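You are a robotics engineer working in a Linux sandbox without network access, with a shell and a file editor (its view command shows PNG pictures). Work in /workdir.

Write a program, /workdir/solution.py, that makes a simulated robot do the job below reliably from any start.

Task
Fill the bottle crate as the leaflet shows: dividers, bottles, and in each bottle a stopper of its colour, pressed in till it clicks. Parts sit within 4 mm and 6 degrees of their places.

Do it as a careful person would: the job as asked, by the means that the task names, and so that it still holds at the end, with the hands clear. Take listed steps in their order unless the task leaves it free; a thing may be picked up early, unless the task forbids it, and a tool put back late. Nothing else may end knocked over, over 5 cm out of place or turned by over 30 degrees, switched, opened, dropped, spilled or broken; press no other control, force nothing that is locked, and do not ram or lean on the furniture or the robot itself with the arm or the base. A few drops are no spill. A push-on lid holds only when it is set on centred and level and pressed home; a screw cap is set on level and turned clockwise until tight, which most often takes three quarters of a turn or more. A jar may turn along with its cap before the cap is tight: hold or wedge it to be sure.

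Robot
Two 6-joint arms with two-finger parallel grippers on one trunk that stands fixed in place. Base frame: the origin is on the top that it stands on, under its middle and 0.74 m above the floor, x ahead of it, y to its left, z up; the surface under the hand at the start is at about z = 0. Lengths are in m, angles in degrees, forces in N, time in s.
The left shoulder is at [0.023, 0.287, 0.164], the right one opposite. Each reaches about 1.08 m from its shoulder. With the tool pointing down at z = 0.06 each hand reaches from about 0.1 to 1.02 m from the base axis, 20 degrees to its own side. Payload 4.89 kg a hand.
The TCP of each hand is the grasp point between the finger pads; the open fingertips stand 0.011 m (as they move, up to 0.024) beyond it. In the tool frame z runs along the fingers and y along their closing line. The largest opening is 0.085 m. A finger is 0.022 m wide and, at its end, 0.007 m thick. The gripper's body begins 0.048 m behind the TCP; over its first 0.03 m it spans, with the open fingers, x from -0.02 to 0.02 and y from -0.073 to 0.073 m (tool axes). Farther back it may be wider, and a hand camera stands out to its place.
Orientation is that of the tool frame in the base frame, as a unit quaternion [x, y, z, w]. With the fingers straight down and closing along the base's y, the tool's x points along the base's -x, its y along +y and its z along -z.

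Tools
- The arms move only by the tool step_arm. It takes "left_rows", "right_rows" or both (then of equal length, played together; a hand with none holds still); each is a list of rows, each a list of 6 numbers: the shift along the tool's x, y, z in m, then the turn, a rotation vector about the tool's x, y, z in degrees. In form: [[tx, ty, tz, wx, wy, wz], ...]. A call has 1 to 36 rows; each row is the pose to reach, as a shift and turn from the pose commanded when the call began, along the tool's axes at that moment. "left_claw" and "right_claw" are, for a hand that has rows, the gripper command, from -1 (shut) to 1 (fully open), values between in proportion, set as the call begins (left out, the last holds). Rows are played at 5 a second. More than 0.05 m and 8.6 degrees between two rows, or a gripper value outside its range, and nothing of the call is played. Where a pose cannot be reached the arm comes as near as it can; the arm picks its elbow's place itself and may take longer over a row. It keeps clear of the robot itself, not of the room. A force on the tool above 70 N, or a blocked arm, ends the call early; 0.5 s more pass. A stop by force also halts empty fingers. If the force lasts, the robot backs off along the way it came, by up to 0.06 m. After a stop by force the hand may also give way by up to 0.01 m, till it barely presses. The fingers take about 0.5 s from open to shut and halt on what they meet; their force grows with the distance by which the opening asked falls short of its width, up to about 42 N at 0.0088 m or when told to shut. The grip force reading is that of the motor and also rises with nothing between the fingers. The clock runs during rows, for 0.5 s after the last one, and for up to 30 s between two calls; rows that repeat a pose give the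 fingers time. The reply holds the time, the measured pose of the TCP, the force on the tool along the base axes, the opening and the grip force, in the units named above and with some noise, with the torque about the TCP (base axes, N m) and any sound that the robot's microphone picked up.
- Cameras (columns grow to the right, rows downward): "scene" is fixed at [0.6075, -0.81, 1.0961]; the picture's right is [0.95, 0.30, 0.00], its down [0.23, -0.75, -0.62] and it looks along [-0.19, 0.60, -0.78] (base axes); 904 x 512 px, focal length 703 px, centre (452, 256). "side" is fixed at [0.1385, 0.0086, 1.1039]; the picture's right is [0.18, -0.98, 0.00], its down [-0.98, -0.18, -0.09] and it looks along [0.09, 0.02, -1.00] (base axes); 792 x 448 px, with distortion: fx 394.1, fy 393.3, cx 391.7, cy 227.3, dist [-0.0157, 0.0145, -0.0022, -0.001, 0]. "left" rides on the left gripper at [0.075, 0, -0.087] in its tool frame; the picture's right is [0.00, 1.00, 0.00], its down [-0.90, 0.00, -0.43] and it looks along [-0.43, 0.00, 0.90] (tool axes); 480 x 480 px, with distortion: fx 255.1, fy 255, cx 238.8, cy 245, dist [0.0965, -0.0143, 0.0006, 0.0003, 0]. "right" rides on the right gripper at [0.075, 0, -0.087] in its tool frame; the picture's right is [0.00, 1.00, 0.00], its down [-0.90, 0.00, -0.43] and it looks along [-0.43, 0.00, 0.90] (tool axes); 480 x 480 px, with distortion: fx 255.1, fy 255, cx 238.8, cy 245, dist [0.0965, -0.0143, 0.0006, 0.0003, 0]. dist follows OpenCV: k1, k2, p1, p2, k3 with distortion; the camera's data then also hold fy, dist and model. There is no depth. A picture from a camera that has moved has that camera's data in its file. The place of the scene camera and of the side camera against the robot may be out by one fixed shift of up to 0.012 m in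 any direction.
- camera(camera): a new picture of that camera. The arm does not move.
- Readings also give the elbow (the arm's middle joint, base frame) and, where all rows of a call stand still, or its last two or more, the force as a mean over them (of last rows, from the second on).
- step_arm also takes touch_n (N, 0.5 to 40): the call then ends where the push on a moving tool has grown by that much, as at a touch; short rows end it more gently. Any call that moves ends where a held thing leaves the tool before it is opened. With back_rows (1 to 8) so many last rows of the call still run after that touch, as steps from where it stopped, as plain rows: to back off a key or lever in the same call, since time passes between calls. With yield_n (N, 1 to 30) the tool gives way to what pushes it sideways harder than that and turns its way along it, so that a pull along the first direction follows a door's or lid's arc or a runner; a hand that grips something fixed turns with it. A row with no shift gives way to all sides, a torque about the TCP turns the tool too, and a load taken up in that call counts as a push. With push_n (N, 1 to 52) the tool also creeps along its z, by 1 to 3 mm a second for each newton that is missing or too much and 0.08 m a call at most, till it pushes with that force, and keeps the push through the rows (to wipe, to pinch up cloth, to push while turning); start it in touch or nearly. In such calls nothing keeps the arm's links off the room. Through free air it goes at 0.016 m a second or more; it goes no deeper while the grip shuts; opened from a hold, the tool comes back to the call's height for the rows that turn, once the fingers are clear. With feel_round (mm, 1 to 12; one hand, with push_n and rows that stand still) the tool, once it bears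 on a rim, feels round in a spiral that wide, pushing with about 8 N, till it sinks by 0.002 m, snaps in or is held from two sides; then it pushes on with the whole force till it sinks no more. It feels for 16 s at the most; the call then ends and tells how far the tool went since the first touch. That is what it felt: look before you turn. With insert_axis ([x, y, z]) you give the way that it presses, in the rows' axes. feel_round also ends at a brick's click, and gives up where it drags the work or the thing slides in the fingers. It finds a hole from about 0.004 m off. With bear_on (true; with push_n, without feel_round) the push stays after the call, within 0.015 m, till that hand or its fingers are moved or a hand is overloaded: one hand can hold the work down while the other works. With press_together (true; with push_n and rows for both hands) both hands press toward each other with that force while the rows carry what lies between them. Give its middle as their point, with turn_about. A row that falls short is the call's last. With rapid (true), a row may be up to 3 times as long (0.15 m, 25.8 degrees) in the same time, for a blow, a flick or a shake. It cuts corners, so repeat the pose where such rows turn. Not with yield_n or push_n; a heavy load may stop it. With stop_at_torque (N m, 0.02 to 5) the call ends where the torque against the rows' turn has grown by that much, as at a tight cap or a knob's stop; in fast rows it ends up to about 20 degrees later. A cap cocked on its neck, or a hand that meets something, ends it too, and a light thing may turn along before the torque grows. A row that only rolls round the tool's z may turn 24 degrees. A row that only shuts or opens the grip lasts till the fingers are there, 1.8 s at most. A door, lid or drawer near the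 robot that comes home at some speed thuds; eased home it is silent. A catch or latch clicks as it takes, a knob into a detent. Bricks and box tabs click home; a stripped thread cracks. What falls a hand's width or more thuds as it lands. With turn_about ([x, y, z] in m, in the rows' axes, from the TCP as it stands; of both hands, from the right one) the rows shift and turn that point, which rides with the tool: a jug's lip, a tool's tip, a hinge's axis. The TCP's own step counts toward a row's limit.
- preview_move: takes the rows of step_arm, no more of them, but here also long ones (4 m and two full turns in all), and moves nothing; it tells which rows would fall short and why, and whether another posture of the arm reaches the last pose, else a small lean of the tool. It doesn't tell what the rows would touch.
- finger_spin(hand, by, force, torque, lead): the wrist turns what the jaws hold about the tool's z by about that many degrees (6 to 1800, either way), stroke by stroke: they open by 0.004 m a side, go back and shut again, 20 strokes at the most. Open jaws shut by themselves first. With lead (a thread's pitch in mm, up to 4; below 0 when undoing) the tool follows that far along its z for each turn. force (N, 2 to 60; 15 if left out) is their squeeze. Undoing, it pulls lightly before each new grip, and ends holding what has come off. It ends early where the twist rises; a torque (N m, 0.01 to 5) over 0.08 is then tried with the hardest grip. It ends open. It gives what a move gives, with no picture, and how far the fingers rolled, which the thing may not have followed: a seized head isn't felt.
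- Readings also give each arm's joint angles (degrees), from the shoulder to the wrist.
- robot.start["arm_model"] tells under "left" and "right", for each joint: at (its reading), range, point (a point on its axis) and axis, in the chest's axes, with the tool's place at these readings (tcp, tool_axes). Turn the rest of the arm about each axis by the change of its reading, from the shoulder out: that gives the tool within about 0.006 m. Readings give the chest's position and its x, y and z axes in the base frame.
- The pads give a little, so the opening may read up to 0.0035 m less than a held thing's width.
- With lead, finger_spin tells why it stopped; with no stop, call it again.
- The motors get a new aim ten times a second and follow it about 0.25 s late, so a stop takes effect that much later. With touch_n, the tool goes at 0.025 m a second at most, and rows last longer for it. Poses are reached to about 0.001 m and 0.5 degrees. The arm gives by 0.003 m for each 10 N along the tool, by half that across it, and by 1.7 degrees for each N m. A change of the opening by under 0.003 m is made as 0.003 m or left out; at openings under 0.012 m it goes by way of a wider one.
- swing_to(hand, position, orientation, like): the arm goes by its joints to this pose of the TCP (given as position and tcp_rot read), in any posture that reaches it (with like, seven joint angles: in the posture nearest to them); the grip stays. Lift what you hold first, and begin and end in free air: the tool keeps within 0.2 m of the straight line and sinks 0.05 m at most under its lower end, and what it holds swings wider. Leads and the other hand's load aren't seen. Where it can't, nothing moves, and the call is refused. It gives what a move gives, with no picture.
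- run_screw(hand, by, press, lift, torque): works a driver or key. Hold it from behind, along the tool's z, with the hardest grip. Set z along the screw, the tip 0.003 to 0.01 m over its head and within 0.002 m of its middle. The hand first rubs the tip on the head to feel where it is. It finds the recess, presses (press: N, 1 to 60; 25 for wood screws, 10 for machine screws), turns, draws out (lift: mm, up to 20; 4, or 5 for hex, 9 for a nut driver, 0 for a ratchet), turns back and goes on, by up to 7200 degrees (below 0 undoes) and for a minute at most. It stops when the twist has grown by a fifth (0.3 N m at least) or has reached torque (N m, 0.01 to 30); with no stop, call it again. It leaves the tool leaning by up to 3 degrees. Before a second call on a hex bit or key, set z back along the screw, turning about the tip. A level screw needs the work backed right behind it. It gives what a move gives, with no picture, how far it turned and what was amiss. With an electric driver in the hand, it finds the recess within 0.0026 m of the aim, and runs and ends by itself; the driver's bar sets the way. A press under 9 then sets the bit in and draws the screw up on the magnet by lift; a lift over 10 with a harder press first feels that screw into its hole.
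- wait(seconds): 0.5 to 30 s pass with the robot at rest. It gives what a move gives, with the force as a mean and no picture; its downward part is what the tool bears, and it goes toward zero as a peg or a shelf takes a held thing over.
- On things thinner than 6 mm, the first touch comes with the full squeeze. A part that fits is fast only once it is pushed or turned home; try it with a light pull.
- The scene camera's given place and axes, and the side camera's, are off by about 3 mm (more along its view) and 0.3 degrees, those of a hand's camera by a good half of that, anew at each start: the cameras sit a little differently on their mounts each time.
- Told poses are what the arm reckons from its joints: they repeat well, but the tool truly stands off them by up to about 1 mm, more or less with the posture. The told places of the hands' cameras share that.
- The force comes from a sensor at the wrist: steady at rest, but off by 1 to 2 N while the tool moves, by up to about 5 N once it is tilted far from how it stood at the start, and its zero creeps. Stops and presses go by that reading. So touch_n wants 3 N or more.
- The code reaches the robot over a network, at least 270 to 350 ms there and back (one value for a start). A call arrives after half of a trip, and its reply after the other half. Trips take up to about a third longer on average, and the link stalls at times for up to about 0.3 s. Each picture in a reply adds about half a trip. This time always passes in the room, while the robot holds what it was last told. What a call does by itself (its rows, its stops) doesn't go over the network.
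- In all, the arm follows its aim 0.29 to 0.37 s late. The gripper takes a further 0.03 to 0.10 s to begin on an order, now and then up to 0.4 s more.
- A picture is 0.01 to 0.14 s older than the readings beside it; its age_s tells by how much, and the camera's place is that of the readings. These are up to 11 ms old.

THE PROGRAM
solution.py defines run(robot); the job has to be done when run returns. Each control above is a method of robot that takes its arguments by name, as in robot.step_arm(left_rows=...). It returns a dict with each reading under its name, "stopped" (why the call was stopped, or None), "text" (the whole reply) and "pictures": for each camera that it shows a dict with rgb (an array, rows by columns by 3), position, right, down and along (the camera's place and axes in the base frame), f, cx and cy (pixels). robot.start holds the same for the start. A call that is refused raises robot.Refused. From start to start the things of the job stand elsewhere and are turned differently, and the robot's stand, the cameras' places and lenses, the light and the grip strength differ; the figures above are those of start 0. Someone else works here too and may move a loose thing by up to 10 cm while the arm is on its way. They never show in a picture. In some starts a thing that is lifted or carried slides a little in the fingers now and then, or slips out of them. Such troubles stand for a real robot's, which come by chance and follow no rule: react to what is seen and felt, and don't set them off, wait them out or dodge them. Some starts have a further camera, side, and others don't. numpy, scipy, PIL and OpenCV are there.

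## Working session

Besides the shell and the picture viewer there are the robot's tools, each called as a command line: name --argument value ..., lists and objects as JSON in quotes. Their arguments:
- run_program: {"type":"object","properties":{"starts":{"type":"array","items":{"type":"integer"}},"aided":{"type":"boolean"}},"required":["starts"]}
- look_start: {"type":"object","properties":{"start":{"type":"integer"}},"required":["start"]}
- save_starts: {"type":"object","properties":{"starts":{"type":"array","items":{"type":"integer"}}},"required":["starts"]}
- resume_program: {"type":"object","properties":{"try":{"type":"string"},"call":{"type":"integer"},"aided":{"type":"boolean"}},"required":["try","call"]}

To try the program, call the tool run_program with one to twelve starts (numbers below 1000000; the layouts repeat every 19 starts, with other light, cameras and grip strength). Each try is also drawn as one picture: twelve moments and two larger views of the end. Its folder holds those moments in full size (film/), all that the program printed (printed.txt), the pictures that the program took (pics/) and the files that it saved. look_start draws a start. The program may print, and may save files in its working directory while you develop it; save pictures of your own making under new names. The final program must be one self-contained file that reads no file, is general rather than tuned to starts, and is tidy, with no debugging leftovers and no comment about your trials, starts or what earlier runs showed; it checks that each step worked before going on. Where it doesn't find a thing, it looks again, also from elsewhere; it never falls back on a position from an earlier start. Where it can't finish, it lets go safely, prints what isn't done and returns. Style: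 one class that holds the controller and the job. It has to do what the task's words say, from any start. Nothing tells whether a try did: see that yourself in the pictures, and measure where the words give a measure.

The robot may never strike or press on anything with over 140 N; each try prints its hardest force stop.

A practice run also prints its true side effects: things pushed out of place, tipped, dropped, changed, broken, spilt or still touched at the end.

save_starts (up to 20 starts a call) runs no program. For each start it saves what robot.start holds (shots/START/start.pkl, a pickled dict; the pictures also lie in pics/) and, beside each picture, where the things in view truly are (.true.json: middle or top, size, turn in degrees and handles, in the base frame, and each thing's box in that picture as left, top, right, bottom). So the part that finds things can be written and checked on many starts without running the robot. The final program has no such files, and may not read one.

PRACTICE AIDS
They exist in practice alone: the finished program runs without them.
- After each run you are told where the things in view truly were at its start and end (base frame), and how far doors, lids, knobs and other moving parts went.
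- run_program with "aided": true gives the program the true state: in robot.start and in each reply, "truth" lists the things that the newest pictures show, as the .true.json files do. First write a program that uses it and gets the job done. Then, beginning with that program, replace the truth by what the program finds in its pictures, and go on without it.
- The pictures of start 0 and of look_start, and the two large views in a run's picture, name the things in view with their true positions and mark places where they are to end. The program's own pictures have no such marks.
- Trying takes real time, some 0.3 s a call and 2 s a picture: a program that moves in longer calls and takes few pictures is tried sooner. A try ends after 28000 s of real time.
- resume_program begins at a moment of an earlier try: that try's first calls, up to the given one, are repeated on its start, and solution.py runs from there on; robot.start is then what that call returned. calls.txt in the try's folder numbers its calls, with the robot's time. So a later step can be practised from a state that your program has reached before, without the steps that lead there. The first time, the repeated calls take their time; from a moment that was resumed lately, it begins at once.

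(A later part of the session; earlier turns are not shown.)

```bash
cd /workdir && cat src/50_job.py
```

```text
    # ------------------------------------------------------------------ handling parts

    def handling(self, part):
        """How a part is taken as it rests now.

        holds: tool poses in the part's frame, with their leans. turns: the part's symmetries.
        hover: the distance from which the hand looks before it grasps. lift: the first way up.
        """
        lying = part.kind != "stopper" and abs(part.pose[2, 2]) < 0.5 and abs(part.pose[2, 0]) < 0.5
        lying |= part.kind == "bottle" and abs(part.pose[2, 2]) < 0.5
        width, site, behind_tip, leans, hover, lift = {
            ("divider", False): (0.006, self.pose((-0.025, 0, 0.048)), 0.006, [15], 0.07, 0.03),
            ("divider", True): (0.064, self.pose((-0.045, 0, 0.032), 0, -90) @ self.pose(yaw=90)
                                @ self.pose(), 0.0, [-75, 75], 0.06, 0.03),
            ("bottle", False): (0.03, self.pose((0, 0, 0.145)), 0.02, [0, -15, 15, -30, 30], 0.065, 0.02),
            ("bottle", True): (0.05, self.pose((0, 0, 0.06)), 0.012, [-60, 60, -75, 75], 0.07, 0.03),
            ("stopper", False): (0.03, self.pose((0, 0, 0.022)), 0.006, range(-165, 181, 15), 0.055, 0.025),
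        }[part.kind, lying]
        holds = [(self.backed_off(site @ self.tool_pose((0, 0, 0), 0, lean), self.fingertip(width) - behind_tip), lean)
                 for lean in leans]
        turns = np.array([self.pose(yaw=yaw) for yaw in range(0, 360, 180 if part.kind == "divider" else 15)])
        return SimpleNamespace(width=width, opening=width + 0.016, holds=holds, turns=turns,
                               hover=hover, lift=lift, lying=lying)

    def workable(self, poses):
        """Which tool poses do not point up and close along a level line."""
        return (self.tilt_of(poses) > 100) & (np.abs(poses[..., 2, 1]) < 0.12)

    def placings(self, hand, load, targets):
        """The ways to bring a load down on one of the targets, as options."""
        options = []
        for target in targets:
            poses = target.pose @ load.how.turns @ np.linalg.inv(load.grip)
            usable = self.workable(poses)
            if not usable.any():
                continue
            heights = np.linspace(target.hover, 0, 4)
            tracks = np.array([[self.raised(pose, height) for height in heights] for pose in poses[usable]])
            costs = self.rate(hand, tracks, opening=load.how.opening, load=load, ignore=target.around)
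            options += [SimpleNamespace(hand=hand, track=track, cost=cost + target.cost, target=target, turn=turn)
                        for track, cost, turn in zip(tracks, costs, load.how.turns[usable])]
        return options

    def grasps(self, part, targets, most_lean=180):
        """The ways to take a part that also let it be brought to one of the targets, as options."""
        how = self.handling(part)
        options = []
        for hand, (hold, lean) in itertools.product(self.HANDS, how.holds):
            relative = how.turns @ hold
            relative = relative[self.workable(part.pose @ relative)]
            if abs(lean) > most_lean or not len(relative):
                continue
            tracks = np.array([self.grasp_track(pose, how) for pose in part.pose @ relative])
            costs = self.rate(hand, tracks, opening=how.opening, ignore=[part])
            if np.isinf(costs).all():
                continue
            load = SimpleNamespace(thing=part, how=how, grip=np.linalg.inv(hold))
            costs += min((o.cost for o in self.placings(hand, load, targets)), default=np.inf)
            options += [SimpleNamespace(hand=hand, track=track, cost=cost, part=part, how=how, relative=pose)
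                        for track, cost, pose in zip(tracks, costs, relative) if np.isfinite(cost)]
        return options

    def grasp_track(self, grasp, how):
        return np.array([self.backed_off(grasp, how.hover), self.backed_off(grasp, how.hover / 2),
                         self.raised(grasp, how.lift), grasp])

    def allowing_for_lag(self, hand, goal):
        """The pose to command so that the tool, which stands a little off its aim, gets to a goal."""
        return self.pose((self.aim[hand] - self.measured(hand))[:3, 3] * (1, 1, 0)) @ goal

    def pick(self, options):
        """Goes to the best grasp, looks at the part, takes it and lifts it.

        Returns the hand, or None if the part rests otherwise than the grasp was planned for.
        """
        option = self.go_to_best(options, options[0].how.opening, [options[0].part])
        if option is None:
            raise RuntimeError(f"no arm has a free way to the {options[0].part.kind}")
        hand, part, how = option.hand, option.part, option.how
        if not self.measure(part, self.look(hand)):
            self.doubt(part)
        track = self.grasp_track(part.pose @ option.relative, how)
        gaps = self.clearance(hand, self.joints_for(hand, track), how.opening, ignore=[part])
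        shift = self.offset(option.track[-1], track[-1])
        if np.linalg.norm(shift[:3]) > 0.012 or np.linalg.norm(shift[3:]) > 15 or gaps.min() < 0.002:
            return None
        self.move(hand, self.backed_off(track[-1], how.hover * 0.7))
        if self.feel(hand, self.allowing_for_lag(hand, track[-1]), 0.005, 5) > 0.002:
            raise RuntimeError(f"the fingers met something on their way to the {part.kind}")
        self.set_fingers(hand, 0)
        if abs(self.opening(hand) - how.width) > 0.0035:
            raise RuntimeError(f"the fingers did not close on the {part.kind}")
        self.held[hand] = SimpleNamespace(thing=part, how=how, width=self.opening(hand),
                                          grip=np.linalg.inv(option.relative), misses=0)
        part.clues, part.packed = [], False
        self.move(hand, self.raised(self.aim[hand], how.lift), stride=0.015)
        return hand

    def doubt(self, thing):
        """A thing did not show in a close view: the second time, it is taken off the map."""
        thing.misses += 1
        if thing in self.things and thing.misses > 1:
            self.forget(thing)
        raise RuntimeError(f"the {thing.kind} does not show where it should be")

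    def release(self, hand, pose):
        """Lets go of a part that has come to rest at a pose, draws back and looks at it."""
        load, self.held[hand] = self.held[hand], None
        load.thing.pose = pose
        self.set_fingers(hand, load.how.opening)
        self.move(hand, self.backed_off(self.aim[hand], load.how.hover))
        return self.measure(load.thing, self.look(hand))

    def spots_near(self, part, rest):
        """Free places on the table on which a part can be left in a resting pose, as targets."""
        room = self.room_at(self.cells, [part])
        from_feet = np.min([np.linalg.norm(self.cells - foot, axis=-1) for foot in self.foot.values()], axis=0)
        worth = (np.minimum(room, 0.12) + np.minimum(from_feet, 0.35) / 2 - self.unseen / 5
                 - 0.2 * np.linalg.norm((self.cells - part.pose[:3, 3])[..., :2], axis=-1))
        low, high = self.table_edges
        inner = np.all((self.cells[..., :2] > low + 0.1) & (self.cells[..., :2] < high - 0.15), axis=-1)
        worth[(room < 0.05) | ~inner] = -np.inf
        targets = []
        for rank in range(3):
            cell = self.cells[np.unravel_index(np.argmax(worth), worth.shape)]
            worth[np.linalg.norm(self.cells - cell, axis=-1) < 0.08] = -np.inf
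            round_about = part.kind != "divider" and self.tilt_of(rest) < 1
            targets += [SimpleNamespace(pose=self.pose((*cell[:2], 0), yaw) @ rest, hover=0.04, around=[],
                                        cost=0.2 * rank) for yaw in range(0, 360, 360 if round_about else 45)]
        return targets

    def put_down(self, hand, targets):
        load = self.held[hand]
        option = self.go_to_best(self.placings(hand, load, targets))
        if option is None:
            raise RuntimeError(f"there is no way to put the {load.thing.kind} down")
        self.measure_load(hand, self.look(hand))
        place = option.target.pose @ option.turn
        goal = place @ np.linalg.inv(load.grip)
        self.move(hand, self.raised(goal, 0.02))
        self.feel(hand, self.raised(goal, -0.006), 0.002, 4)
        self.release(hand, place)

    # ------------------------------------------------------------------ the job

    def seats(self):
        """The leaflet's steps. The crate's x runs from left to right, as the robot sees it.

        entry: how deep the part goes into its seat.
        """
        pitch, floor = self.CELL_PITCH, self.CRATE_FLOOR
        seats = [SimpleNamespace(kind="divider", colour=None, pose=self.pose((x, 0, floor), 90), entry=0.062)
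                 for x in (-pitch / 2, pitch / 2)]
        for kind, height, entry in (("bottle", floor, 0.064), ("stopper", floor + self.STOPPER_SEAT, 0.014)):
            seats += [SimpleNamespace(kind=kind, colour=colour, entry=entry,
                                      pose=self.pose((column * pitch, y, height)))
                      for column, colour in enumerate(self.COLUMNS, -1) for y in (pitch / 2, -pitch / 2)]
        return seats

    def crate(self):
        return max(self.need("crate"), key=lambda thing: thing.quality)

    def occupant(self, seat, kind=None):
        """The part that sits in a seat, or the one of another kind in the same cell."""
        place = self.crate().pose @ seat.pose
        for thing in self.known(kind or seat.kind, seat.colour):
            if thing.packed and np.linalg.norm(self.offset(place, thing.pose)[:2]) < 0.02:
                return thing
        return None

    def target_for(self, seat):
        """Where a seat is now; base is the thing that takes the part."""
        crate = self.crate()
        if seat.kind == "stopper":
            bottle = self.occupant(seat, "bottle")
            if bottle is None:
                raise RuntimeError("the stopper's bottle is not in its cell")
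            return SimpleNamespace(pose=bottle.pose @ self.pose((0, 0, self.STOPPER_SEAT)), base=bottle,
                                   hover=seat.entry + 0.05, around=[bottle], cost=0)
        dividers = [thing for thing in self.known("divider") if thing.packed]
        return SimpleNamespace(pose=crate.pose @ seat.pose, base=crate, hover=seat.entry + 0.03,
                               around=[crate, *dividers], cost=0)

    def fetch(self, seat):
        """Picks up a part for a seat. One that cannot go straight in is first set down another way."""
        parts = self.need(seat.kind, seat.colour, lambda thing: not thing.packed)
        target = self.target_for(seat)
        direct = [self.grasps(part, [target], most_lean=30) for part in parts]
        if any(direct):
            return self.pick(min(filter(None, direct), key=lambda options: min(o.cost for o in options)))
        on_end = self.pose((0, 0, self.DIVIDER[0] / 2), 0, 90) @ self.pose((0, 0, -self.DIVIDER[2] / 2))
        rests = {"divider": [on_end], "bottle": [self.pose()],
                 "stopper": [self.pose(), self.pose((0, 0, 0.015), 0, 90)]}[seat.kind]
        for rest, part in itertools.product(rests, parts):
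            spots = self.spots_near(part, rest)
            options = self.grasps(part, spots)
            if options:
                hand = self.pick(options)
                return hand and self.put_down(hand, spots)
        raise RuntimeError(f"no {seat.kind} can be reached")

    def lower_into(self, hand, goal, entry):
        """Lowers the held part by touch; where it lands on the rim, it tries beside that spot.

        Returns how far above its seat the part has stopped.
        """
        self.move(hand, self.raised(goal, entry + 0.007), stride=0.015)
        goal = self.allowing_for_lag(hand, goal)
        level = self.pose(yaw=self.yaw_of(goal))[:3, :3]
        for x, y in ((0, 0), (1.3, 0), (-1.3, 0), (0, 2), (0, -2), (2.6, 0), (-2.6, 0)):
            beside = self.pose(level @ (x, y, 0) / 1000) @ goal
            if x or y:
                self.move(hand, self.raised(beside, entry + 0.005))
            if self.feel(hand, self.raised(beside, entry - 0.007), 0.001, 4) < 0.002:
                break
        else:
            return entry
        for height, stride in ((0.005, 0.004), (-0.004, 0.001)):
            short = height + self.feel(hand, self.raised(beside, height), stride, 4)
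            if short > height + 0.001:
                break
        return short

    def insert(self, hand, seat):
        """Brings the held part over its seat, lines it up by sight and lowers it in."""
        load, target = self.held[hand], self.target_for(seat)
        option = self.go_to_best(self.placings(hand, load, [target]), ignore=target.around)
        if option is None:
            load.misses += 1
            raise RuntimeError(f"no free way to the {seat.kind}'s seat")
        view = self.look(hand)
        if not self.measure(target.base, view):
            raise RuntimeError(f"the {target.base.kind} does not show where it should be")
        self.measure_load(hand, view)
        place = self.target_for(seat).pose @ option.turn
        goal = place @ np.linalg.inv(load.grip)
        if np.linalg.norm(self.offset(option.track[-1], goal)[:3]) > 0.012:
            return
        clicks = self.clicks
        short = self.lower_into(hand, goal, seat.entry)
        if short > 0.006:
            load.misses += 1
            raise RuntimeError(f"the {seat.kind} stopped {short * 1000:.0f} mm above its seat")
        load.thing.packed, load.thing.clicked = True, self.clicks > clicks
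        self.release(hand, place)

    def press_home(self, stopper):
        """Presses a stopper with the shut fingertips, harder and harder until it clicks."""
        above = (*stopper.pose[:2, 3], self.CRATE_FLOOR + self.STOPPER_SEAT + 0.03 + self.fingertip(0))
        tracks = np.array([[self.raised(self.tool_pose(above, yaw), height) for height in (0.02, 0)]
                           for yaw in range(0, 360, 15)])
        options = [SimpleNamespace(hand=hand, track=track, cost=cost) for hand in self.HANDS
                   for track, cost in zip(tracks, self.rate(hand, tracks, opening=0.02, ignore=[stopper]))]
        option = self.go_to_best(options, 0, [stopper])
        if option is None:
            raise RuntimeError("no free way to press the stopper")
        hand, clicks = option.hand, self.clicks
        if self.feel(hand, self.raised(option.track[-1], -0.008), 0.003, 4) < 0.002:
            self.forget(stopper)
            raise RuntimeError("there is no stopper in the bottle")
        for force in (12, 22, 32, 42, 52):
            if self.clicks == clicks:
                self.play(hand, [self.aim[hand]] * 8, push_n=force)
        self.move(hand, self.raised(option.track[-1], 0.04))
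        stopper.clicked = self.clicks > clicks
        if not stopper.clicked:
            raise RuntimeError("the stopper did not click")

    def recover(self):
        """After trouble: empty fingers open, a hand that is down among things rises, and what has
        fallen is looked for."""
        if self.last_pose is not None:
            hand, start = self.last_pose
            self.failed_poses.append(self.last_pose)
            self.last_pose = None
            if not self.held[hand] and self.opening(hand) < 0.07:
                self.set_fingers(hand, self.opening(hand) + 0.014)
            if np.linalg.norm(self.offset(self.aim[hand], start)[:3]) < 0.12:
                self.move(hand, self.raised(self.aim[hand], max(start[2, 3] - self.aim[hand][2, 3], 0)))
        if self.lost:
            self.lost = False
            self.robot.wait(seconds=2)
            self.explore(self.all_found)

    def advance(self, seat):
        """Takes the next action toward filling a seat. Returns whether it is filled."""
        hand = next((hand for hand in self.HANDS if self.held[hand]), None)
        part = None if hand else self.occupant(seat)
        if hand and self.held[hand].misses > 1:
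            self.put_down(hand, self.spots_near(self.held[hand].thing, self.pose()))
        elif hand:
            self.insert(hand, seat)
        elif part is None:
            self.fetch(seat)
        elif seat.kind == "stopper" and not part.clicked:
            self.press_home(part)
        else:
            return True
        return False

    def complete(self, seat):
        """Works on one step until it is done. Returns whether it is."""
        self.failed_poses, troubled = [], False
        for _ in range(20):
            try:
                if troubled:
                    self.recover()
                troubled = False
                if self.advance(seat):
                    return True
            except (RuntimeError, self.robot.Refused) as trouble:
                print(f"Trying again: {trouble}.")
                troubled = True
        return False

    def withdraw(self):
        """Sets down what is still held and takes both hands up, clear of everything."""
        for hand in self.HANDS:
            try:
                self.recover()
                if self.held[hand]:
                    self.put_down(hand, self.spots_near(self.held[hand].thing, self.pose()))
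                poses = self.skeleton(hand, self.rest_postures(hand)[:6])[0]
                self.go_to_best([SimpleNamespace(hand=hand, track=pose[None], cost=rank)
                                 for rank, pose in enumerate(poses)])
            except (RuntimeError, self.robot.Refused) as trouble:
                print(f"The {hand} hand could not be withdrawn: {trouble}.")

    def run(self):
        self.survey()
        left = list(itertools.dropwhile(self.complete, self.seats()))
        self.withdraw()
        names = [" ".join(filter(None, (seat.colour, seat.kind))) for seat in left]
        print("Not done: " + ", ".join(names) + "." if left else "The crate is filled.")
```

```bash
cd /workdir && cat src/20_view.py src/25_colour.py src/30_find.py
```

```text
    # ------------------------------------------------------------------ cameras

    @classmethod
    def lens_pose(cls, picture):
        frame = cls.pose(picture["position"])
        axes = np.array([picture["right"], picture["down"], picture["along"]]).T
        frame[:3, :3] = Rotation.from_matrix(axes).as_matrix()
        return frame

    @staticmethod
    def rays_of(optics):
        """For each pixel its line of sight, in the camera's frame."""
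        height, width = optics["rgb"].shape[:2]
        pixels = np.float64(np.dstack(np.meshgrid(range(width), range(height)))).reshape(-1, 1, 2)
        matrix = np.array([[optics["f"], 0, optics["cx"]],
                           [0, optics.get("fy", optics["f"]), optics["cy"]], [0, 0, 1]])
        flat = cv2.undistortPoints(pixels, matrix, np.array(optics.get("dist", np.zeros(5))))
        return np.dstack([flat.reshape(height, width, 2), np.ones((height, width))])

    def view_from(self, hand, joints, tool):
        """What a hand's camera covers from a posture; free marks the pixels clear of the robot."""
        optics = self.robot.start["pictures"][hand]
        view = SimpleNamespace(hand=hand, tool=tool, lens=tool @ self.mount[hand], optics=optics)
        second = self.other(hand)
        links = self.arm_spheres(hand, joints, 0)[0][0, :-4]
        far = self.arm_spheres(second, self.joints(second), self.opening(second))
        mast = [(*self.apply(frame, np.multiply(half, (x, 0, z))), radius + half[1])
                for frame, half, radius in self.fixed_solids()[:3]
                for x in np.linspace(-1, 1, int(half[0] / 0.02) + 1)
                for z in np.linspace(-1, 1, int(half[2] / 0.015) + 1)]
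        spheres = np.r_[links, far[0][0], far[1][0, :4], mast, [(*f, 0.085) for f in self.foot.values()]]
        turns = np.linspace(0, 2 * np.pi, 10, endpoint=False)[:, None, None]
        sight = spheres[:, :3] - view.lens[:3, 3]
        first = self.unit(np.cross(sight, view.lens[:3, 0]))
        rims = spheres[:, :3] + 1.15 * spheres[:, 3:] * (
            np.cos(turns) * first + np.sin(turns) * self.unit(np.cross(sight, first)))
        ahead = sight @ view.lens[:3, 2] > 0.3 * np.linalg.norm(sight, axis=1)
        shapes = list(rims.transpose(1, 0, 2)[ahead])
        shapes += [self.apply(tool, shape) for shape in self.gripper_shapes(self.opening(hand))]
        view.free = ~self.paint(view, shapes)
        return view

    @classmethod
    def gripper_shapes(cls, opening):
        """The gripper as its own camera sees it: convex pieces in the tool frame."""
        tip, half = cls.fingertip(opening), opening / 2
        shapes = [list(itertools.product((-0.02, 0.03), (-0.045, 0.045), (-0.075, -0.066))),
                  list(itertools.product((-0.015, 0.015), (-0.03, 0.03), (-0.066, -0.052)))]
        for s in (-1, 1):
            pieces = ((0.012, [(half - 0.0008, tip - 0.001), (half + 0.009, tip - 0.001),
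                               (half + 0.016, tip - 0.04), (half - 0.0008, tip - 0.04)]),
                      (0.021, [(half - 0.001, tip - 0.042), (half + 0.011, tip - 0.038),
                               (half + 0.016, tip - 0.046), (0.024, -0.062), (0.005, -0.062)]),
                      (0.015, [(half + 0.008, tip - 0.038), (half + 0.031, tip - 0.039),
                               (0.08, -0.07), (0.024, -0.07)]))
            shapes += [[(x, s * y, z) for x in (-depth, depth) for y, z in outline]
                       for depth, outline in pieces]
        return shapes

    @staticmethod
    def unit(vectors):
        return vectors / np.maximum(np.linalg.norm(vectors, axis=-1, keepdims=True), 1e-12)

    @staticmethod
    def project(view, points):
        """Column and row of points in a view."""
        optics = view.optics
        local = (np.asarray(points, float) - view.lens[:3, 3]) @ view.lens[:3, :3]
        depth = np.maximum(local[..., 2], 0.002)
        x, y = local[..., 0] / depth, local[..., 1] / depth
        k1, k2, p1, p2, k3 = optics.get("dist", np.zeros(5))
        r2 = np.minimum(x * x + y * y, 2.5)
        gain = 1 + r2 * (k1 + r2 * (k2 + r2 * k3))
        xy = np.clip(x * y, -2.5, 2.5)
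        u = x * gain + 2 * p1 * xy + p2 * (r2 + 2 * np.minimum(x * x, 2.5))
        v = y * gain + 2 * p2 * xy + p1 * (r2 + 2 * np.minimum(y * y, 2.5))
        return np.stack([optics["f"] * u + optics["cx"],
                         optics.get("fy", optics["f"]) * v + optics["cy"]], axis=-1)

    @staticmethod
    def fill(canvas, pixels, value):
        corners = np.int32(np.round(np.clip(pixels, -3000, 3000) * 16))
        cv2.fillConvexPoly(canvas, cv2.convexHull(corners), value, shift=4)

    def paint(self, view, shapes):
        """The pixels that convex shapes, each given by its corners, cover."""
        canvas = np.zeros(view.optics["rgb"].shape[:2], np.uint8)
        for shape in shapes:
            if np.max((shape - view.lens[:3, 3]) @ view.lens[:3, 2]) > 0:
                self.fill(canvas, self.project(view, shape), 1)
        return canvas.astype(bool)

    @staticmethod
    def sample(image, pixels):
        """Values of an image at a grid of pixels; zero outside of it."""
        return cv2.remap(np.float32(image), np.float32(np.clip(pixels, -9, 9999)), None, cv2.INTER_LINEAR)

    # ------------------------------------------------------------------ colours

    def classify(self, view):
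        """Gives a view its maps, from 0 to 1, of the materials; the table's top is the reference."""
        def above(values, low, high):
            return np.clip((values - low) / (high - low), 0, 1)

        smooth = cv2.GaussianBlur(np.float32(view.rgb), (0, 0), 0.9) + 5
        red, green, blue = np.log(smooth).transpose(2, 0, 1)
        hue, depth, light = 2 * green - red - blue, (red - blue) / 2, np.log(smooth.sum(axis=2))
        tones = self.table_tones[view.hand]
        tone = np.median(tones, axis=0) if tones else self.TABLE_TONE
        for width in (0.07, 0.05, 0.05) if tones else (0.13, 0.1, 0.07, 0.05):
            table = view.free & (np.abs(hue - tone[0]) < width) & (np.abs(depth - tone[1]) < 1.5 * width)
            if table.mean() < 0.03:
                light -= np.median(light) - 0.5
                break
            tone = np.median(hue[table]), np.median(depth[table])
        else:
            tones.append(tone)
            light -= np.median(light[table])
        tone = np.median(tones, axis=0) if tones else tone
        hue, depth = hue - tone[0], depth - tone[1]
        brown = above(hue, 0.14, 0.07)
        view.maps = {
            "table": (brown * above(hue, -0.16, -0.1) * above(depth, -0.22, -0.16)
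                      * above(depth, 0.14, 0.09) * above(light, 0.95, 0.7)),
            "divider": brown * above(hue, -0.24, -0.14) * above(depth, 0.09, 0.14),
            "wood": (1 - brown) * above(hue, 0.55, 0.42) * above(depth, -0.15, -0.09),
            "paper": above(hue, -0.02, 0.04) * above(hue, 0.3, 0.22) * above(depth, -0.11, -0.18),
            "cream": (1 - brown) * above(hue, 0.4, 0.3) * above(depth, 0.0, -0.08) * above(light, 0, 0.3),
            "red": above(hue, -0.16, -0.3),
            "green": above(hue, 0.4, 0.55)}
        glare = above(smooth[..., :2].min(axis=2), 215, 240)
        view.maps["cream"] = np.maximum(view.maps["cream"], glare)
        view.maps["milk"] = np.minimum(view.maps["cream"] + view.maps["wood"], 1)

    # ------------------------------------------------------------------ shapes

    @staticmethod
    def lathe(rings, count=40):
        turns = np.linspace(0, 2 * np.pi, count, endpoint=False)
        return np.array([(r * np.cos(t), r * np.sin(t), z) for r, z in rings for t in turns])

    @staticmethod
    def box(size, left=-0.5, right=0.5, low=0):
        return size * np.array(list(itertools.product((left, right), (-0.5, 0.5), (low, 1))))

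    @classmethod
    @functools.cache
    def pieces_of(cls, kind, colour):
        """A thing as convex pieces, each (corners, material); the first one is the main one."""
        if kind == "bottle":
            return [(cls.lathe(cls.BOTTLE_BODY, 16), "milk" if colour == "cream" else colour),
                    (cls.lathe(cls.BOTTLE_NECK, 16), "paper")]
        if kind == "stopper":
            return [(cls.lathe(cls.STOPPER_HEAD, 16), colour), (cls.lathe(cls.STOPPER_SHANK, 16), "wood")]
        if kind == "divider":
            return [(cls.box(cls.DIVIDER, *part), "divider")
                    for part in ((-0.5, 0.5, 0.5), (-0.5, -0.03), (0.03, 0.5))]
        if kind == "leaflet":
            shares = np.linspace(0, 1, 5)
            return [(cls.LEAFLET * [(x - 0.5, y - 0.5, z) for x in shares for y in shares
                                    for z in (0, y)], "paper")]
        return [(cls.box(getattr(cls, kind.upper())), "wood")]

    def shapes_of(self, things):
        return [self.apply(thing.pose, corners) for thing in things
                for corners, _ in self.pieces_of(thing.kind, thing.colour)]

    def middle_of(self, thing):
        return self.shapes_of([thing])[0].mean(axis=0)

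    def resting_poses(self, kind):
        """The ways in which a thing may rest; bottles and dividers lie only once they have fallen."""
        if kind == "stopper":
            return [self.pose((0, 0, height), 0, tilt) for height, tilt
                    in ((0, 0), (0.0065, self.STOPPER_LYING_TILT), (0.015, 90), (0.03, 180))]
        usual = self.pose((0, 0, self.RACK_FLOOR * (kind == "divider")))
        lying = {"bottle": self.pose((0, 0, 0.025), 0, 90),
                 "divider": self.pose((0, 0, 0.003), 0, 90) @ self.pose(yaw=90)}
        return [usual, lying[kind]] if kind in self.fallen and kind in lying else [usual]

    # ------------------------------------------------------------------ finding things by their outlines

    def clues(self, view, thing):
        """What a view says for each of a thing's materials, pixel by pixel, from -1 to 1.

        Pixels that the robot or another known thing accounts for say nothing.
        """
        others = [t for t in self.things if t is not thing
                  and (t.kind != "stopper" or thing.kind == "stopper" or t.packed or t in self.loads())]
        covered = np.uint8(self.paint(view, self.shapes_of(others)))
        covered = view.free & cv2.dilate(covered, np.ones((3, 3))).astype(bool)
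        open_view = view.free & view.over_table & ~covered
        votes = []
        for _, material in self.pieces_of(thing.kind, thing.colour):
            alike = [t for t in others if t.kind == "leaflet" or any(
                {m, material} <= self.PALE or m == material
                for _, m in self.pieces_of(t.kind, t.colour))]
            claimed = cv2.dilate(np.uint8(self.paint(view, self.shapes_of(alike))), np.ones((5, 5)))
            own = view.maps[material] * (view.free & (claimed == 0))
            own *= view.over_table | (material not in self.PALE)
            votes.append(np.float32(own - view.maps["table"] * open_view))
        return SimpleNamespace(view=view, votes=votes, covered=covered,
                               known=open_view | (votes[0] > 0.5))

    def outlines(self, view, thing, poses):
        """For each pose: a window of the picture, the piece seen at each of its pixels, the whole area."""
        pieces = [corners @ poses[:, :3, :3].transpose(0, 2, 1) + poses[:, None, :3, 3]
                  for corners, _ in self.pieces_of(thing.kind, thing.colour)]
        orders = np.argsort([-np.linalg.norm(p.mean(axis=1) - view.lens[:3, 3], axis=1) for p in pieces], axis=0)
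        pixels = [self.project(view, piece) for piece in pieces]
        size = view.free.shape[::-1]
        lows = np.clip(np.min([p.min(axis=1) for p in pixels], axis=0) - 7, 0, np.subtract(size, 1)).astype(int)
        highs = np.clip(np.max([p.max(axis=1) for p in pixels], axis=0) + 8, 1, size).astype(int)
        for index, (low, high) in enumerate(zip(lows, highs)):
            labels = np.zeros((high - low)[::-1], np.uint8)
            for piece in orders[:, index]:
                self.fill(labels, pixels[piece][index] - low, int(piece) + 1)
            yield (slice(low[1], high[1]), slice(low[0], high[0])), labels

    def support(self, thing, poses, clues):
        """The sum of the votes within a thing's outline, for each pose."""
        return np.sum([[sum(np.einsum("ij,ij->", votes[window], labels == piece)
                            for piece, votes in enumerate(clue.votes, 1))
                        for window, labels in self.outlines(clue.view, thing, poses)]
                       for clue in clues], axis=0)

    def judge(self, thing, clue):
        """How well a thing shows at its pose, and whether that is enough to believe in it."""
        view, main = clue.view, self.shapes_of([thing])[0]
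        window, labels = next(self.outlines(view, thing, thing.pose[None]))
        area = cv2.contourArea(cv2.convexHull(np.float32(np.clip(self.project(view, main), -3000, 3000))))
        known, votes = clue.known[window], clue.votes[0][window]
        seen = min(np.sum(self.paint(view, [main])[window] & known) / (area + 9), 1)
        gap = cv2.distanceTransform(np.uint8(labels == 0), cv2.DIST_L2, 3)
        band = (gap > 2.5) & (gap < 7) & (known | clue.covered[window])
        inside, outside, spill = (np.sum(values[part]) / (np.sum(part) + 1) for values, part in (
            (votes, (labels == 1) & known), (votes - 0.5 * (clue.covered[window] & ~known), band),
            (votes > 0.5, band)))
        least, most = {"leaflet": (0.15, 1), "stopper": (0.8, 0.12)}.get(thing.kind, (0.55, 0.3))
        fits = inside > 0.5 and outside < -0.35 and spill < most
        return SimpleNamespace(
            inside=inside, enough=seen > min(least, 0.4), fits=fits, sure=fits and seen > least,
            quality=seen ** 2 * inside * -outside / np.linalg.norm(main.mean(axis=0) - view.lens[:3, 3]))

    def guesses(self, thing, view, pixel, count):
        """Random resting poses in which a thing would cover a pixel."""
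        ray = view.lens[:3, :3] @ self.rays[view.hand][pixel[::-1]]
        corners = self.pieces_of(thing.kind, thing.colour)[0][0]
        rests = self.resting_poses(thing.kind)
        poses = np.array([rests[index % len(rests)] for index in range(count)])
        yaws = self.random.uniform(*(-115, -65) if thing.kind == "leaflet" else (-180, 180), count)
        poses = self.shifted(poses, np.zeros((count, 3)), yaws, np.zeros(3))
        shares = self.random.dirichlet(np.full(len(corners), 3 / len(corners)), count)
        points = np.einsum("nij,nj->ni", poses[:, :3, :3], shares @ corners) + poses[:, :3, 3]
        reach = (points[:, 2:] - view.lens[2, 3]) / min(ray[2], -0.1)
        poses[:, :3, 3] += (view.lens[:3, 3] + reach * ray - points) * (1, 1, 0)
        return poses

    @staticmethod
    def shifted(poses, shifts, yaws, pivot):
        """Poses turned about the upright through a point of their own frame, and shifted."""
        turns = Rotation.from_euler("z", yaws[:, None], degrees=True).as_matrix()
        result = np.array(np.broadcast_to(poses, (len(yaws), 4, 4)))
        arm = result[:, :3, :3] @ pivot
        result[:, :3, :3] = turns @ result[:, :3, :3]
        result[:, :3, 3] += shifts + arm - result[:, :3, :3] @ pivot
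        return result

    def settle(self, thing, poses, clues, rounds=range(6)):
        """Gives a thing the best pose that random steps lead to from these. Returns its support."""
        corners = self.pieces_of(thing.kind, thing.colour)[0][0]
        size = np.ptp(corners, axis=0).max()
        totals = self.support(thing, poses, clues)
        levels = np.round(self.tilt_of(poses))
        best = (-np.inf, None)
        for level in np.unique(levels):
            pool, scores = poses[levels == level], totals[levels == level]
            for step in rounds:
                keep = np.argsort(-scores)[:3]
                spread = 0.55 ** step
                fresh = self.shifted(np.resize(pool[keep], (30, 4, 4)),
                                     self.random.normal(size=(30, 3)) * (1, 1, 0) * spread * min(0.2 * size, 0.03),
                                     self.random.normal(size=30) * spread * min(1.2 / size, 30), corners.mean(axis=0))
                pool, scores = np.r_[pool[keep], fresh], np.r_[scores[keep], self.support(thing, fresh, clues)]
            score = scores.max() * (0.94 if level else 1)
            if score > best[0]:
                best = score, pool[np.argmax(scores)]
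        thing.pose = best[1]
        return best[0]

    def discover(self, view, kinds):
        """Adds the things of these kinds, all of one material, that no known thing accounts for."""
        tried = np.zeros(view.free.shape, np.uint8)
        for _ in range(8):
            samples = [self.new_thing(kind, colour) for kind, colour in kinds]
            clues = [self.clues(view, sample) for sample in samples]
            patches = cv2.morphologyEx(np.uint8(clues[0].votes[0] > 0.5), cv2.MORPH_CLOSE, np.ones((3, 3)))
            beside_ground = cv2.dilate(np.uint8((view.maps["table"] > 0.8) | clues[0].covered), np.ones((25, 25)))
            depth = cv2.distanceTransform(patches, cv2.DIST_L2, 3) * (tried == 0) * beside_ground
            pixel = cv2.minMaxLoc(depth)[3]
            if depth.max() < {"divider": 1.8, "leaflet": 9}.get(kinds[0][0], 4.5):
                return
            cv2.circle(tried, pixel, int(4 * depth.max()) + 12, 1, -1)
            found = []
            for sample, clue in zip(samples, clues):
                poses = self.guesses(sample, view, pixel, 160)
                poses = poses[np.all((poses[:, :2, 3] > (-0.08, -0.9)) & (poses[:, :2, 3] < 0.9), axis=1)]
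                if len(poses):
                    score = self.settle(sample, poses, [clue])
                    verdict = self.judge(sample, clue)
                    sample.quality, sample.clues = verdict.quality, [(verdict.quality, clue)]
                    if verdict.sure:
                        found.append((score, sample))
            if found:
                self.admit(max(found, key=lambda entry: entry[0])[1])

    def overlap(self, first, second):
        """Whether two things claim the same spot of the table."""
        small, large = sorted((first, second), key=lambda thing: self.KINDS.index(thing.kind))
        footprint = cv2.convexHull(np.float32(self.shapes_of([large])[0][:, :2] * 1000))
        depth = cv2.pointPolygonTest(footprint, tuple(self.middle_of(small)[:2] * 1000), True) / 1000
        if (small.kind, large.kind) == ("divider", "rack"):
            return False
        return depth > (-0.012 if small.kind == large.kind else 0)

    def admit(self, thing, doubted=False):
        """Puts a thing on the map if it is on the table and no other has a better claim to its spot.

        The larger thing wins, as a part of it may look like a smaller one, unless it is in doubt.
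        """
        low, high = self.table_edges
        rivals = [other for other in self.things if other not in self.loads() and self.overlap(thing, other)]
        beaten = any(self.KINDS.index(other.kind) >= self.KINDS.index(thing.kind)
                     or doubted and other.quality > thing.quality for other in rivals)
        if (np.all((thing.pose[:2, 3] > low) & (thing.pose[:2, 3] < high)) and not beaten
                and self.gap_to(self.shapes_of([thing])[0], self.fixed_solids()).min() > 0):
            self.things = [other for other in self.things if other not in rivals] + [thing]

    def recheck(self, view, thing):
        """Holds a known thing against a view. Returns False if the view casts doubt on it.

        Its pose is made to suit its best views. If it is plainly not at its place, it is forgotten.
        """
        clue = self.clues(view, thing)
        old = self.judge(thing, clue)
        best = sorted(thing.clues, key=lambda entry: -entry[0])[:3]
        if not old.enough or old.fits and (thing.measured or len(best) == 3 and old.quality < best[2][0]):
            return True
        before = thing.pose
        for views in ([(0, clue), *best], [(0, clue)]):
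            self.settle(thing, before[None], [c for _, c in views], range(1, 6))
            new = self.judge(thing, clue)
            if new.fits and (len(views) > 1 or new.sure and old.inside < 0.5):
                thing.clues = [(new.quality if c is clue else q, c) for q, c in views]
                thing.quality, thing.measured = max(q for q, _ in thing.clues), False
                return True
        thing.pose = before
        if old.inside < -0.3 and not new.fits:
            self.forget(thing)
        return new.fits or thing not in self.things

    def study(self, view):
        """Brings the map up to date. A thing in doubt stays only if nothing better takes its place."""
        self.classify(view)
        self.chart(view)
        doubted = [thing for thing in list(self.things)
                   if thing not in self.loads() and not thing.packed and not self.recheck(view, thing)]
        crate_found = any(crate not in doubted for crate in self.known("crate"))
        contents = [thing for thing in self.things if thing.packed and not crate_found]
        self.things = [thing for thing in self.things if thing not in doubted + contents]
        wooden = [(kind, None) for kind in ("crate", "block", "rack")]
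        groups = [[("bottle", "red")], [("bottle", "green")], [("divider", None)],
                  wooden + [("bottle", "cream")], [("leaflet", None)], [("bottle", "cream")]]
        for kinds in groups:
            self.discover(view, kinds)
        for thing in doubted:
            if thing.kind != "stopper":
                self.admit(thing, doubted=True)
        self.things += contents
        self.follow_crate()
        for colour in self.COLUMNS:
            self.discover(view, [("stopper", colour)])
        for thing in doubted:
            if thing.kind == "stopper":
                self.admit(thing, doubted=True)
```

```bash
cd /workdir && cat src/35_fit.py src/40_survey.py src/90_run.py
```

```text
    # ------------------------------------------------------------------ measuring things by their edges

    @classmethod
    @functools.cache
    def edges_of(cls, kind):
        """Convex pieces whose outlines show as edges: the solid ones, and flat ones that face up."""
        if kind == "bottle":
            rings = cls.BOTTLE_NECK[-1:], cls.BOTTLE_MOUTH, cls.BOTTLE_BODY[-1:]
            return ([cls.lathe(cls.BOTTLE_BODY), cls.lathe(cls.BOTTLE_NECK[1:])],
                    [cls.lathe(ring) for ring in rings])
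        if kind == "stopper":
            return ([cls.lathe(cls.STOPPER_HEAD), cls.lathe(cls.STOPPER_SHANK)],
                    [cls.lathe(cls.STOPPER_HEAD[-1:])])
        if kind == "pads":
            return [], [np.array([(-z, side * y, 0.011) for y in cls.PAD_Y for z in cls.PAD_Z])
                        for side in (-1, 1)]
        size = getattr(cls, kind.upper())
        tops = [size, size - (2 * cls.CRATE_WALL, 2 * cls.CRATE_WALL, 0)]
        return [cls.box(size)], [cls.box(top, low=1) for top in tops[:1 + (kind == "crate")]]

    def edge_points(self, view, thing):
        """Points on the edges of a thing that the view shows, and the picture's normal at each."""
        eye = view.lens[:3, 3]
        solids, flats = ([self.apply(thing.pose, piece) for piece in pieces]
                         for pieces in self.edges_of(thing.kind))
        solids.sort(key=lambda piece: np.linalg.norm(piece.mean(axis=0) - eye))
        flats = [piece for piece in flats if self.unit(eye - piece[0]) @ thing.pose[:3, 2] > 0.15]
        points, normals = [], []
        for index, piece in enumerate(flats + solids):
            local = (piece - eye) @ view.lens[:3, :3]
            flat = np.float32(local[:, :2] / np.maximum(local[:, 2:], 0.002))
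            hull = cv2.convexHull(flat * 100, returnPoints=False).ravel()
            loop = piece[np.r_[hull, hull[0]]]
            way = np.r_[0, np.cumsum(np.linalg.norm(np.diff(loop, axis=0), axis=1))]
            marks = np.arange(0, way[-1], np.linalg.norm(piece.mean(axis=0) - eye) / 160)
            here, before, after = (np.transpose([np.interp(marks + step, way, axis, period=way[-1])
                                                 for axis in loop.T]) for step in (0, -0.0008, 0.0008))
            pixels = self.project(view, here)
            first = self.unit(pixels - self.project(view, before))
            second = self.unit(self.project(view, after) - pixels)
            hidden = ~view.free
            if index >= len(flats):
                hidden = hidden | self.paint(view, flats[:1] + solids[:index - len(flats)])
            clear = cv2.erode(np.uint8(~hidden), np.ones((5, 5)), borderValue=0)
            shown = (self.sample(clear, pixels[None])[0] > 0.99) & (np.sum(first * second, 1) > 0.9)
            points.append(here[shown])
            normals.append(self.unit(first + second)[shown] @ [[0, -1], [1, 0]])
        points, normals = np.concatenate(points), np.concatenate(normals)
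        sight = eye - points
        shares = np.linspace(0, 0.8, 40)[:, None, None]
        shown = self.room_at(points + shares * sight, [thing]).min(axis=0) > 0.001
        return points[shown], normals[shown]

    def edge_strength(self, view, pixels, normals, offsets):
        """How fast the colour changes across each edge point, at each offset along its normal."""
        grid = pixels[:, None] + offsets[:, None] * normals[:, None]
        along = normals[:, None, ::-1] * (1, -1)
        image = cv2.GaussianBlur(np.float32(view.rgb), (0, 0), 0.7)
        colours = np.mean([self.sample(image, grid + step * along) for step in (-1, 0, 1)], axis=0)
        change = np.gradient(colours, offsets, axis=1)
        change -= 0.6 * change.mean(axis=2, keepdims=True)
        return np.linalg.norm(change, axis=2) / (10 + np.sqrt(colours.mean(axis=(1, 2))))[:, None]

    def fit(self, view, thing, frame, spread):
        """Moves a thing until its edges lie on those in a view. Returns the share that do.

        spread: how far it may be off, as shifts along and turns about the axes of frame.
        """
        def pose_at(steps):
            return self.displaced(frame, steps * spread) @ relative

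        relative, steps, share = np.linalg.solve(frame, thing.pose), np.zeros(6), 0
        offsets = np.arange(-20, 20.1, 0.25)
        for search in (True, False, False):
            points, normals = self.edge_points(view, thing)
            if len(points) < 20:
                return 0
            pixels, own = self.project(view, points), self.apply(np.linalg.inv(thing.pose), points)
            slopes = np.transpose([np.sum((self.project(view, self.apply(pose_at(steps + nudge), own))
                                           - pixels) * normals, axis=1) for nudge in np.eye(6) / 50]) * 50
            weights = np.sum(slopes * np.linalg.solve(slopes.T @ slopes + np.eye(6), slopes.T).T, axis=1)
            weights = np.sqrt(weights / weights.mean())
            strength = self.edge_strength(view, pixels, normals, offsets)
            change = self.best_change(strength, offsets, slopes, weights) if search else np.zeros(6)
            for width in (1.2, 0.8, 0.8) if search else (0.8, 0.6, 0.6):
                gaps, firmness = self.nearest_edges(strength, offsets, slopes @ change)
                trust = weights * firmness / (1 + (gaps / width) ** 2) ** 2 / self.EDGE_NOISE ** 2
                change += np.linalg.solve(slopes.T * trust @ slopes + np.eye(6),
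                                          slopes.T @ (trust * gaps) - steps - change)
            steps += change
            thing.pose = pose_at(steps)
            share = np.average(firmness * np.exp(-gaps ** 2 / 2), weights=weights)
        view.debug = pixels + normals * (slopes @ change)[:, None], normals, gaps, firmness, own
        return share

    @staticmethod
    def nearest_edges(strength, offsets, expected):
        """For each point the way to the nearest clear edge, and from 0 to 1 how clear that is."""
        left, middle, right = strength[:, :-2], strength[:, 1:-1], strength[:, 2:]
        apart = offsets[1:-1] - expected[:, None]
        firmness = middle ** 2 / (middle ** 2 + 0.12 ** 2) * ((middle > left) & (middle >= right))
        pick = np.arange(len(expected)), np.argmax(firmness * np.exp(-apart ** 2 / 4), axis=1)
        fine = (right - left)[pick] / np.maximum((4 * middle - 2 * left - 2 * right)[pick], 1e-6)
        return apart[pick] + np.clip(fine, -0.5, 0.5) * (offsets[1] - offsets[0]), firmness[pick]

    def best_change(self, strength, offsets, slopes, weights):
        """The change of pose, in spreads, that puts the most points on edges: a narrowing search."""
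        sharp = strength - ndimage.uniform_filter1d(strength, 33, axis=1) / 2
        worth = sharp / (np.abs(sharp) + 0.2) * weights[:, None] / len(weights)
        best = np.zeros((1, 6))
        for blur, scatter in zip((6, 5, 4, 3, 2, 2, 1), 0.62 ** np.arange(7)):
            smooth = ndimage.gaussian_filter1d(worth, blur, axis=1)
            tries = np.resize(best, (1500, 6))
            fresh = self.random.normal(size=tries.shape) * scatter
            tries = np.r_[best, tries + fresh * (self.random.uniform(size=tries.shape) < 0.7)]
            columns = np.int32(np.clip((tries @ slopes.T - offsets[0]) * 4 + 0.5, 0, len(offsets) - 1))
            scores = smooth[np.arange(len(smooth)), columns].sum(axis=1) - 0.004 * np.sum(tries ** 2, 1)
            best = tries[np.argsort(-scores)[:25]]
        return best[0]

    def calibrate(self, view):
        """Finds how a camera truly sits on its hand, from the pads of the open fingers."""
        placed = view.tool @ self.pose(pitch=90)
        pads = SimpleNamespace(kind="pads", pose=placed)
        bare = SimpleNamespace(**{**vars(view), "free": np.ones_like(view.free)})
        share = self.fit(bare, pads, view.tool, (0.003, 0.002, 0.003, 0, 0, 0.2))
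        if share > self.mount_trust[view.hand]:
            self.mount_trust[view.hand] = share
            lens = placed @ np.linalg.solve(pads.pose, view.lens)
            self.mount[view.hand] = np.linalg.solve(view.tool, lens)
            vars(view).update(vars(self.view_from(view.hand, self.joints(view.hand), view.tool)))

    def stopper_poses(self, view, stopper):
        """Every way in which a stopper may rest with its head on the same line of sight."""
        eye, head = view.lens[:3, 3], self.middle_of(stopper)
        own = np.linalg.solve(stopper.pose, np.r_[head, 1])[:3]
        poses = [self.pose(yaw=self.yaw_of(stopper.pose) + yaw) @ rest
                 for rest in self.resting_poses("stopper")
                 for yaw in (range(0, 360, 30) if 1 < self.tilt_of(rest) < 179 else [0])]
        for pose in poses:
            at = self.apply(pose, own)
            pose[:2, 3] += (eye + (head - eye) * (at[2] - eye[2]) / (head[2] - eye[2]) - at)[:2]
        return poses

    def measure(self, thing, view):
        """Finds a thing's exact pose in a close view. Returns whether it shows there."""
        if thing not in self.things:
            return False
        before, loose_stopper = thing.pose, thing.kind == "stopper" and not thing.packed
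        rise = 0.002 * (thing.kind in ("crate", "divider") or thing.kind == "stopper" and thing.packed)
        spread = (0.004, 0.004, rise, 0, 0, 12 if loose_stopper else 3)
        shares, poses = [], []
        for thing.pose in self.stopper_poses(view, thing) if loose_stopper else [before]:
            shares.append(self.fit(view, thing, self.pose(self.middle_of(thing)), spread))
            poses.append(thing.pose)
        best = 0
        if loose_stopper:
            clues = [self.clues(view, thing)] + [clue for _, clue in thing.clues]
            support = self.support(thing, np.array(poses), clues)
            best = np.argmax(shares + 0.6 * support / max(support.max(), 1))
        view.share = shares[best]
        thing.measured = shares[best] > 0.48
        thing.pose = poses[best] if thing.measured else before
        self.follow_crate()
        return thing.measured

    def measure_load(self, hand, view):
        """Finds how the held part sits in the fingers: it may have slid down and turned in them."""
        load = self.held[hand]
        pivot = self.pose(self.apply(view.tool, (0, 0, 0.012)), self.yaw_of(view.tool))
        across, turn = (0.0006, 2) if load.thing.kind == "stopper" else (0.002, 4)
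        view.share = self.fit(view, load.thing, pivot, (across, 0.001, 0.003, 0.4, turn, 0.4))
        if view.share > 0.5:
            load.grip = np.linalg.solve(view.tool, load.thing.pose)

    # ------------------------------------------------------------------ looking round

    def new_thing(self, kind, colour):
        return SimpleNamespace(serial=next(self.serial), kind=kind, colour=colour, pose=None,
                               quality=0, clues=[], misses=0, measured=False, packed=False, clicked=False)

    def forget(self, thing):
        """Drops a thing from the map; the table round its last place wants a new look."""
        self.things.remove(thing)
        distance = np.linalg.norm(self.cells[..., :2] - thing.pose[:2, 3], axis=-1)
        self.unseen = np.maximum(self.unseen, 4 * np.exp(-(distance / 0.15) ** 2))

    def known(self, kind, colour=None):
        return [t for t in self.things if t.kind == kind and colour in (None, t.colour)]

    def loads(self):
        return [load.thing for load in self.held.values() if load]

    def follow_crate(self):
        """Keeps the crate's x axis pointing as before; if it has been moved, so have its contents."""
        for crate in sorted(self.known("crate"), key=lambda thing: thing.quality)[-1:]:
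            if crate.pose[:3, 0] @ self.crate_frame[:3, 0] < 0:
                crate.pose = crate.pose @ self.pose(yaw=180)
            change = self.offset(self.crate_frame, crate.pose)
            if np.linalg.norm(change[:2]) + abs(change[5]) / 600 > 0.007:
                for thing in self.things:
                    if thing.packed:
                        thing.pose = crate.pose @ np.linalg.solve(self.crate_frame, thing.pose)
            elif not crate.measured:
                continue
            self.crate_frame = crate.pose

    def coverage(self, view):
        """How well a view shows each cell of the table, from 0 to 1."""
        tall = self.shapes_of(t for t in self.things if t.kind in ("bottle", "crate", "leaflet"))
        shown = self.sample(view.free & ~self.paint(view, tall), self.project(view, self.cells))
        sideways = np.linalg.norm(self.cells[..., :2] - view.lens[:2, 3], axis=-1)
        return shown * np.clip((0.55 - sideways) / 0.25, 0, 1)

    def chart(self, view):
        """Notes where the table's top shows. Walls may stand right behind its far and left edges."""
        pixels = self.project(view, self.cells)
        near = np.linalg.norm(self.cells[..., :2] - view.lens[:2, 3], axis=-1) < 0.55
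        shown = self.sample(view.free, pixels) * near
        self.table_votes += [shown * self.sample(view.maps["table"], pixels), shown]
        top = self.table_votes[0] > 0.6 * self.table_votes[1] + 0.1
        xs, ys = self.cells[top.sum(axis=1) >= 8, 0, 0], self.cells[0, top.sum(axis=0) >= 8, 1]
        if len(xs) and len(ys):
            self.table_edges = np.array([(xs.min(), ys.min()), (xs.max(), ys.max())]) + [[-0.03], [0.03]]
            self.walls = np.maximum(self.walls, self.table_edges[1])
        rays = self.rays[view.hand] @ view.lens[:3, :3].T
        ground = view.lens[:2, 3] - view.lens[2, 3] * rays[..., :2] / np.minimum(rays[..., 2:], -0.01)
        view.over_table = np.all((ground > self.table_edges[0]) & (ground < self.table_edges[1]), axis=2)

    def look(self, hand):
        """Takes a picture and brings the map up to date with it."""
        picture = self.robot.camera(camera=hand)["pictures"][hand]
        tool = self.lens_pose(picture) @ np.linalg.inv(self.told_mount[hand])
        view = self.view_from(hand, self.joints(hand), tool)
        view.rgb = picture["rgb"]
        if self.opening(hand) > self.FULL_OPENING - 0.001 and self.mount_trust[hand] < 0.85:
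            self.calibrate(view)
        if self.held[hand]:
            self.held[hand].thing.pose = tool @ self.held[hand].grip
        self.study(view)
        self.unseen *= 1 - 0.8 * self.coverage(view)
        return view

    def viewpoints(self):
        """Poses high over the table, each with the cells that it would show."""
        options = []
        for hand in self.HANDS:
            if self.held[hand]:
                continue
            poses = np.array([self.tool_pose((x, y, 0.37), yaw, 20) for x in (0.2, 0.33, 0.46, 0.59)
                              for y in np.arange(-0.6, 0.7, 0.15) for yaw in (-70, 0, 70)])
            costs = self.rate(hand, poses[:, None])
            for pose, cost in zip(poses[np.isfinite(costs)], costs[np.isfinite(costs)]):
                shows = self.coverage(self.view_from(hand, self.joints_for(hand, pose)[0], pose))
                options.append(SimpleNamespace(hand=hand, track=pose[None], effort=cost, shows=shows))
        return options

    def explore(self, found, rest=np.inf):
        """Looks where least has been seen, until found() holds and no view adds more than rest (m^2)."""
        options = []
        for count in range(16):
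            if count % 4 == 0:
                options = self.viewpoints()
            wanted = self.unseen * (self.room_at(self.cells) > 0)
            wanted *= np.where(np.all(self.cells[..., :2] < self.walls, axis=-1), 1, 0.3)
            for option in options:
                option.cost = -np.sum(wanted * option.shows) * 0.02 ** 2 / (1 + 0.3 * option.effort)
            if found() and -min((o.cost for o in options), default=0) < rest:
                break
            taken = self.go_to_best(options, self.FULL_OPENING)
            if taken is None:
                break
            self.unseen *= 1 - 0.5 * taken.shows
            self.look(taken.hand)
        return found()

    def need(self, kind, colour=None, fits=lambda thing: True):
        """The known things of a kind; the table is searched if there is none."""
        def matches():
            return [t for t in self.known(kind, colour) if fits(t)]

        if not matches():
            self.unseen = np.maximum(self.unseen, 0.5)
            self.fallen.add(kind)
            if not self.explore(matches):
                raise RuntimeError(f"no {colour + ' ' if colour else ''}{kind} can be seen")
        return matches()

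    def survey(self):
        """Each hand first looks round its arm's own foot, without swinging the shoulder."""
        for hand in self.HANDS:
            pan, roll = self.posture(hand)[[0, 5]]
            postures = [(pan, lift, 80 - lift, 60, 90, turn) for lift in (-12, -20) for turn in (0, roll)]
            self.go_to_best([SimpleNamespace(hand=hand, track=pose[None], cost=rank)
                             for rank, pose in enumerate(self.skeleton(hand, postures)[0])])
            self.look(hand)
        self.explore(self.all_found, rest=0.025)

    def all_found(self):
        parts = [("divider", None), *itertools.product(("bottle", "stopper"), self.COLUMNS)]
        return bool(self.known("crate")) and all(len(self.known(*part)) >= 2 for part in parts)


def run(robot):
    CrateFiller(robot).run()
```

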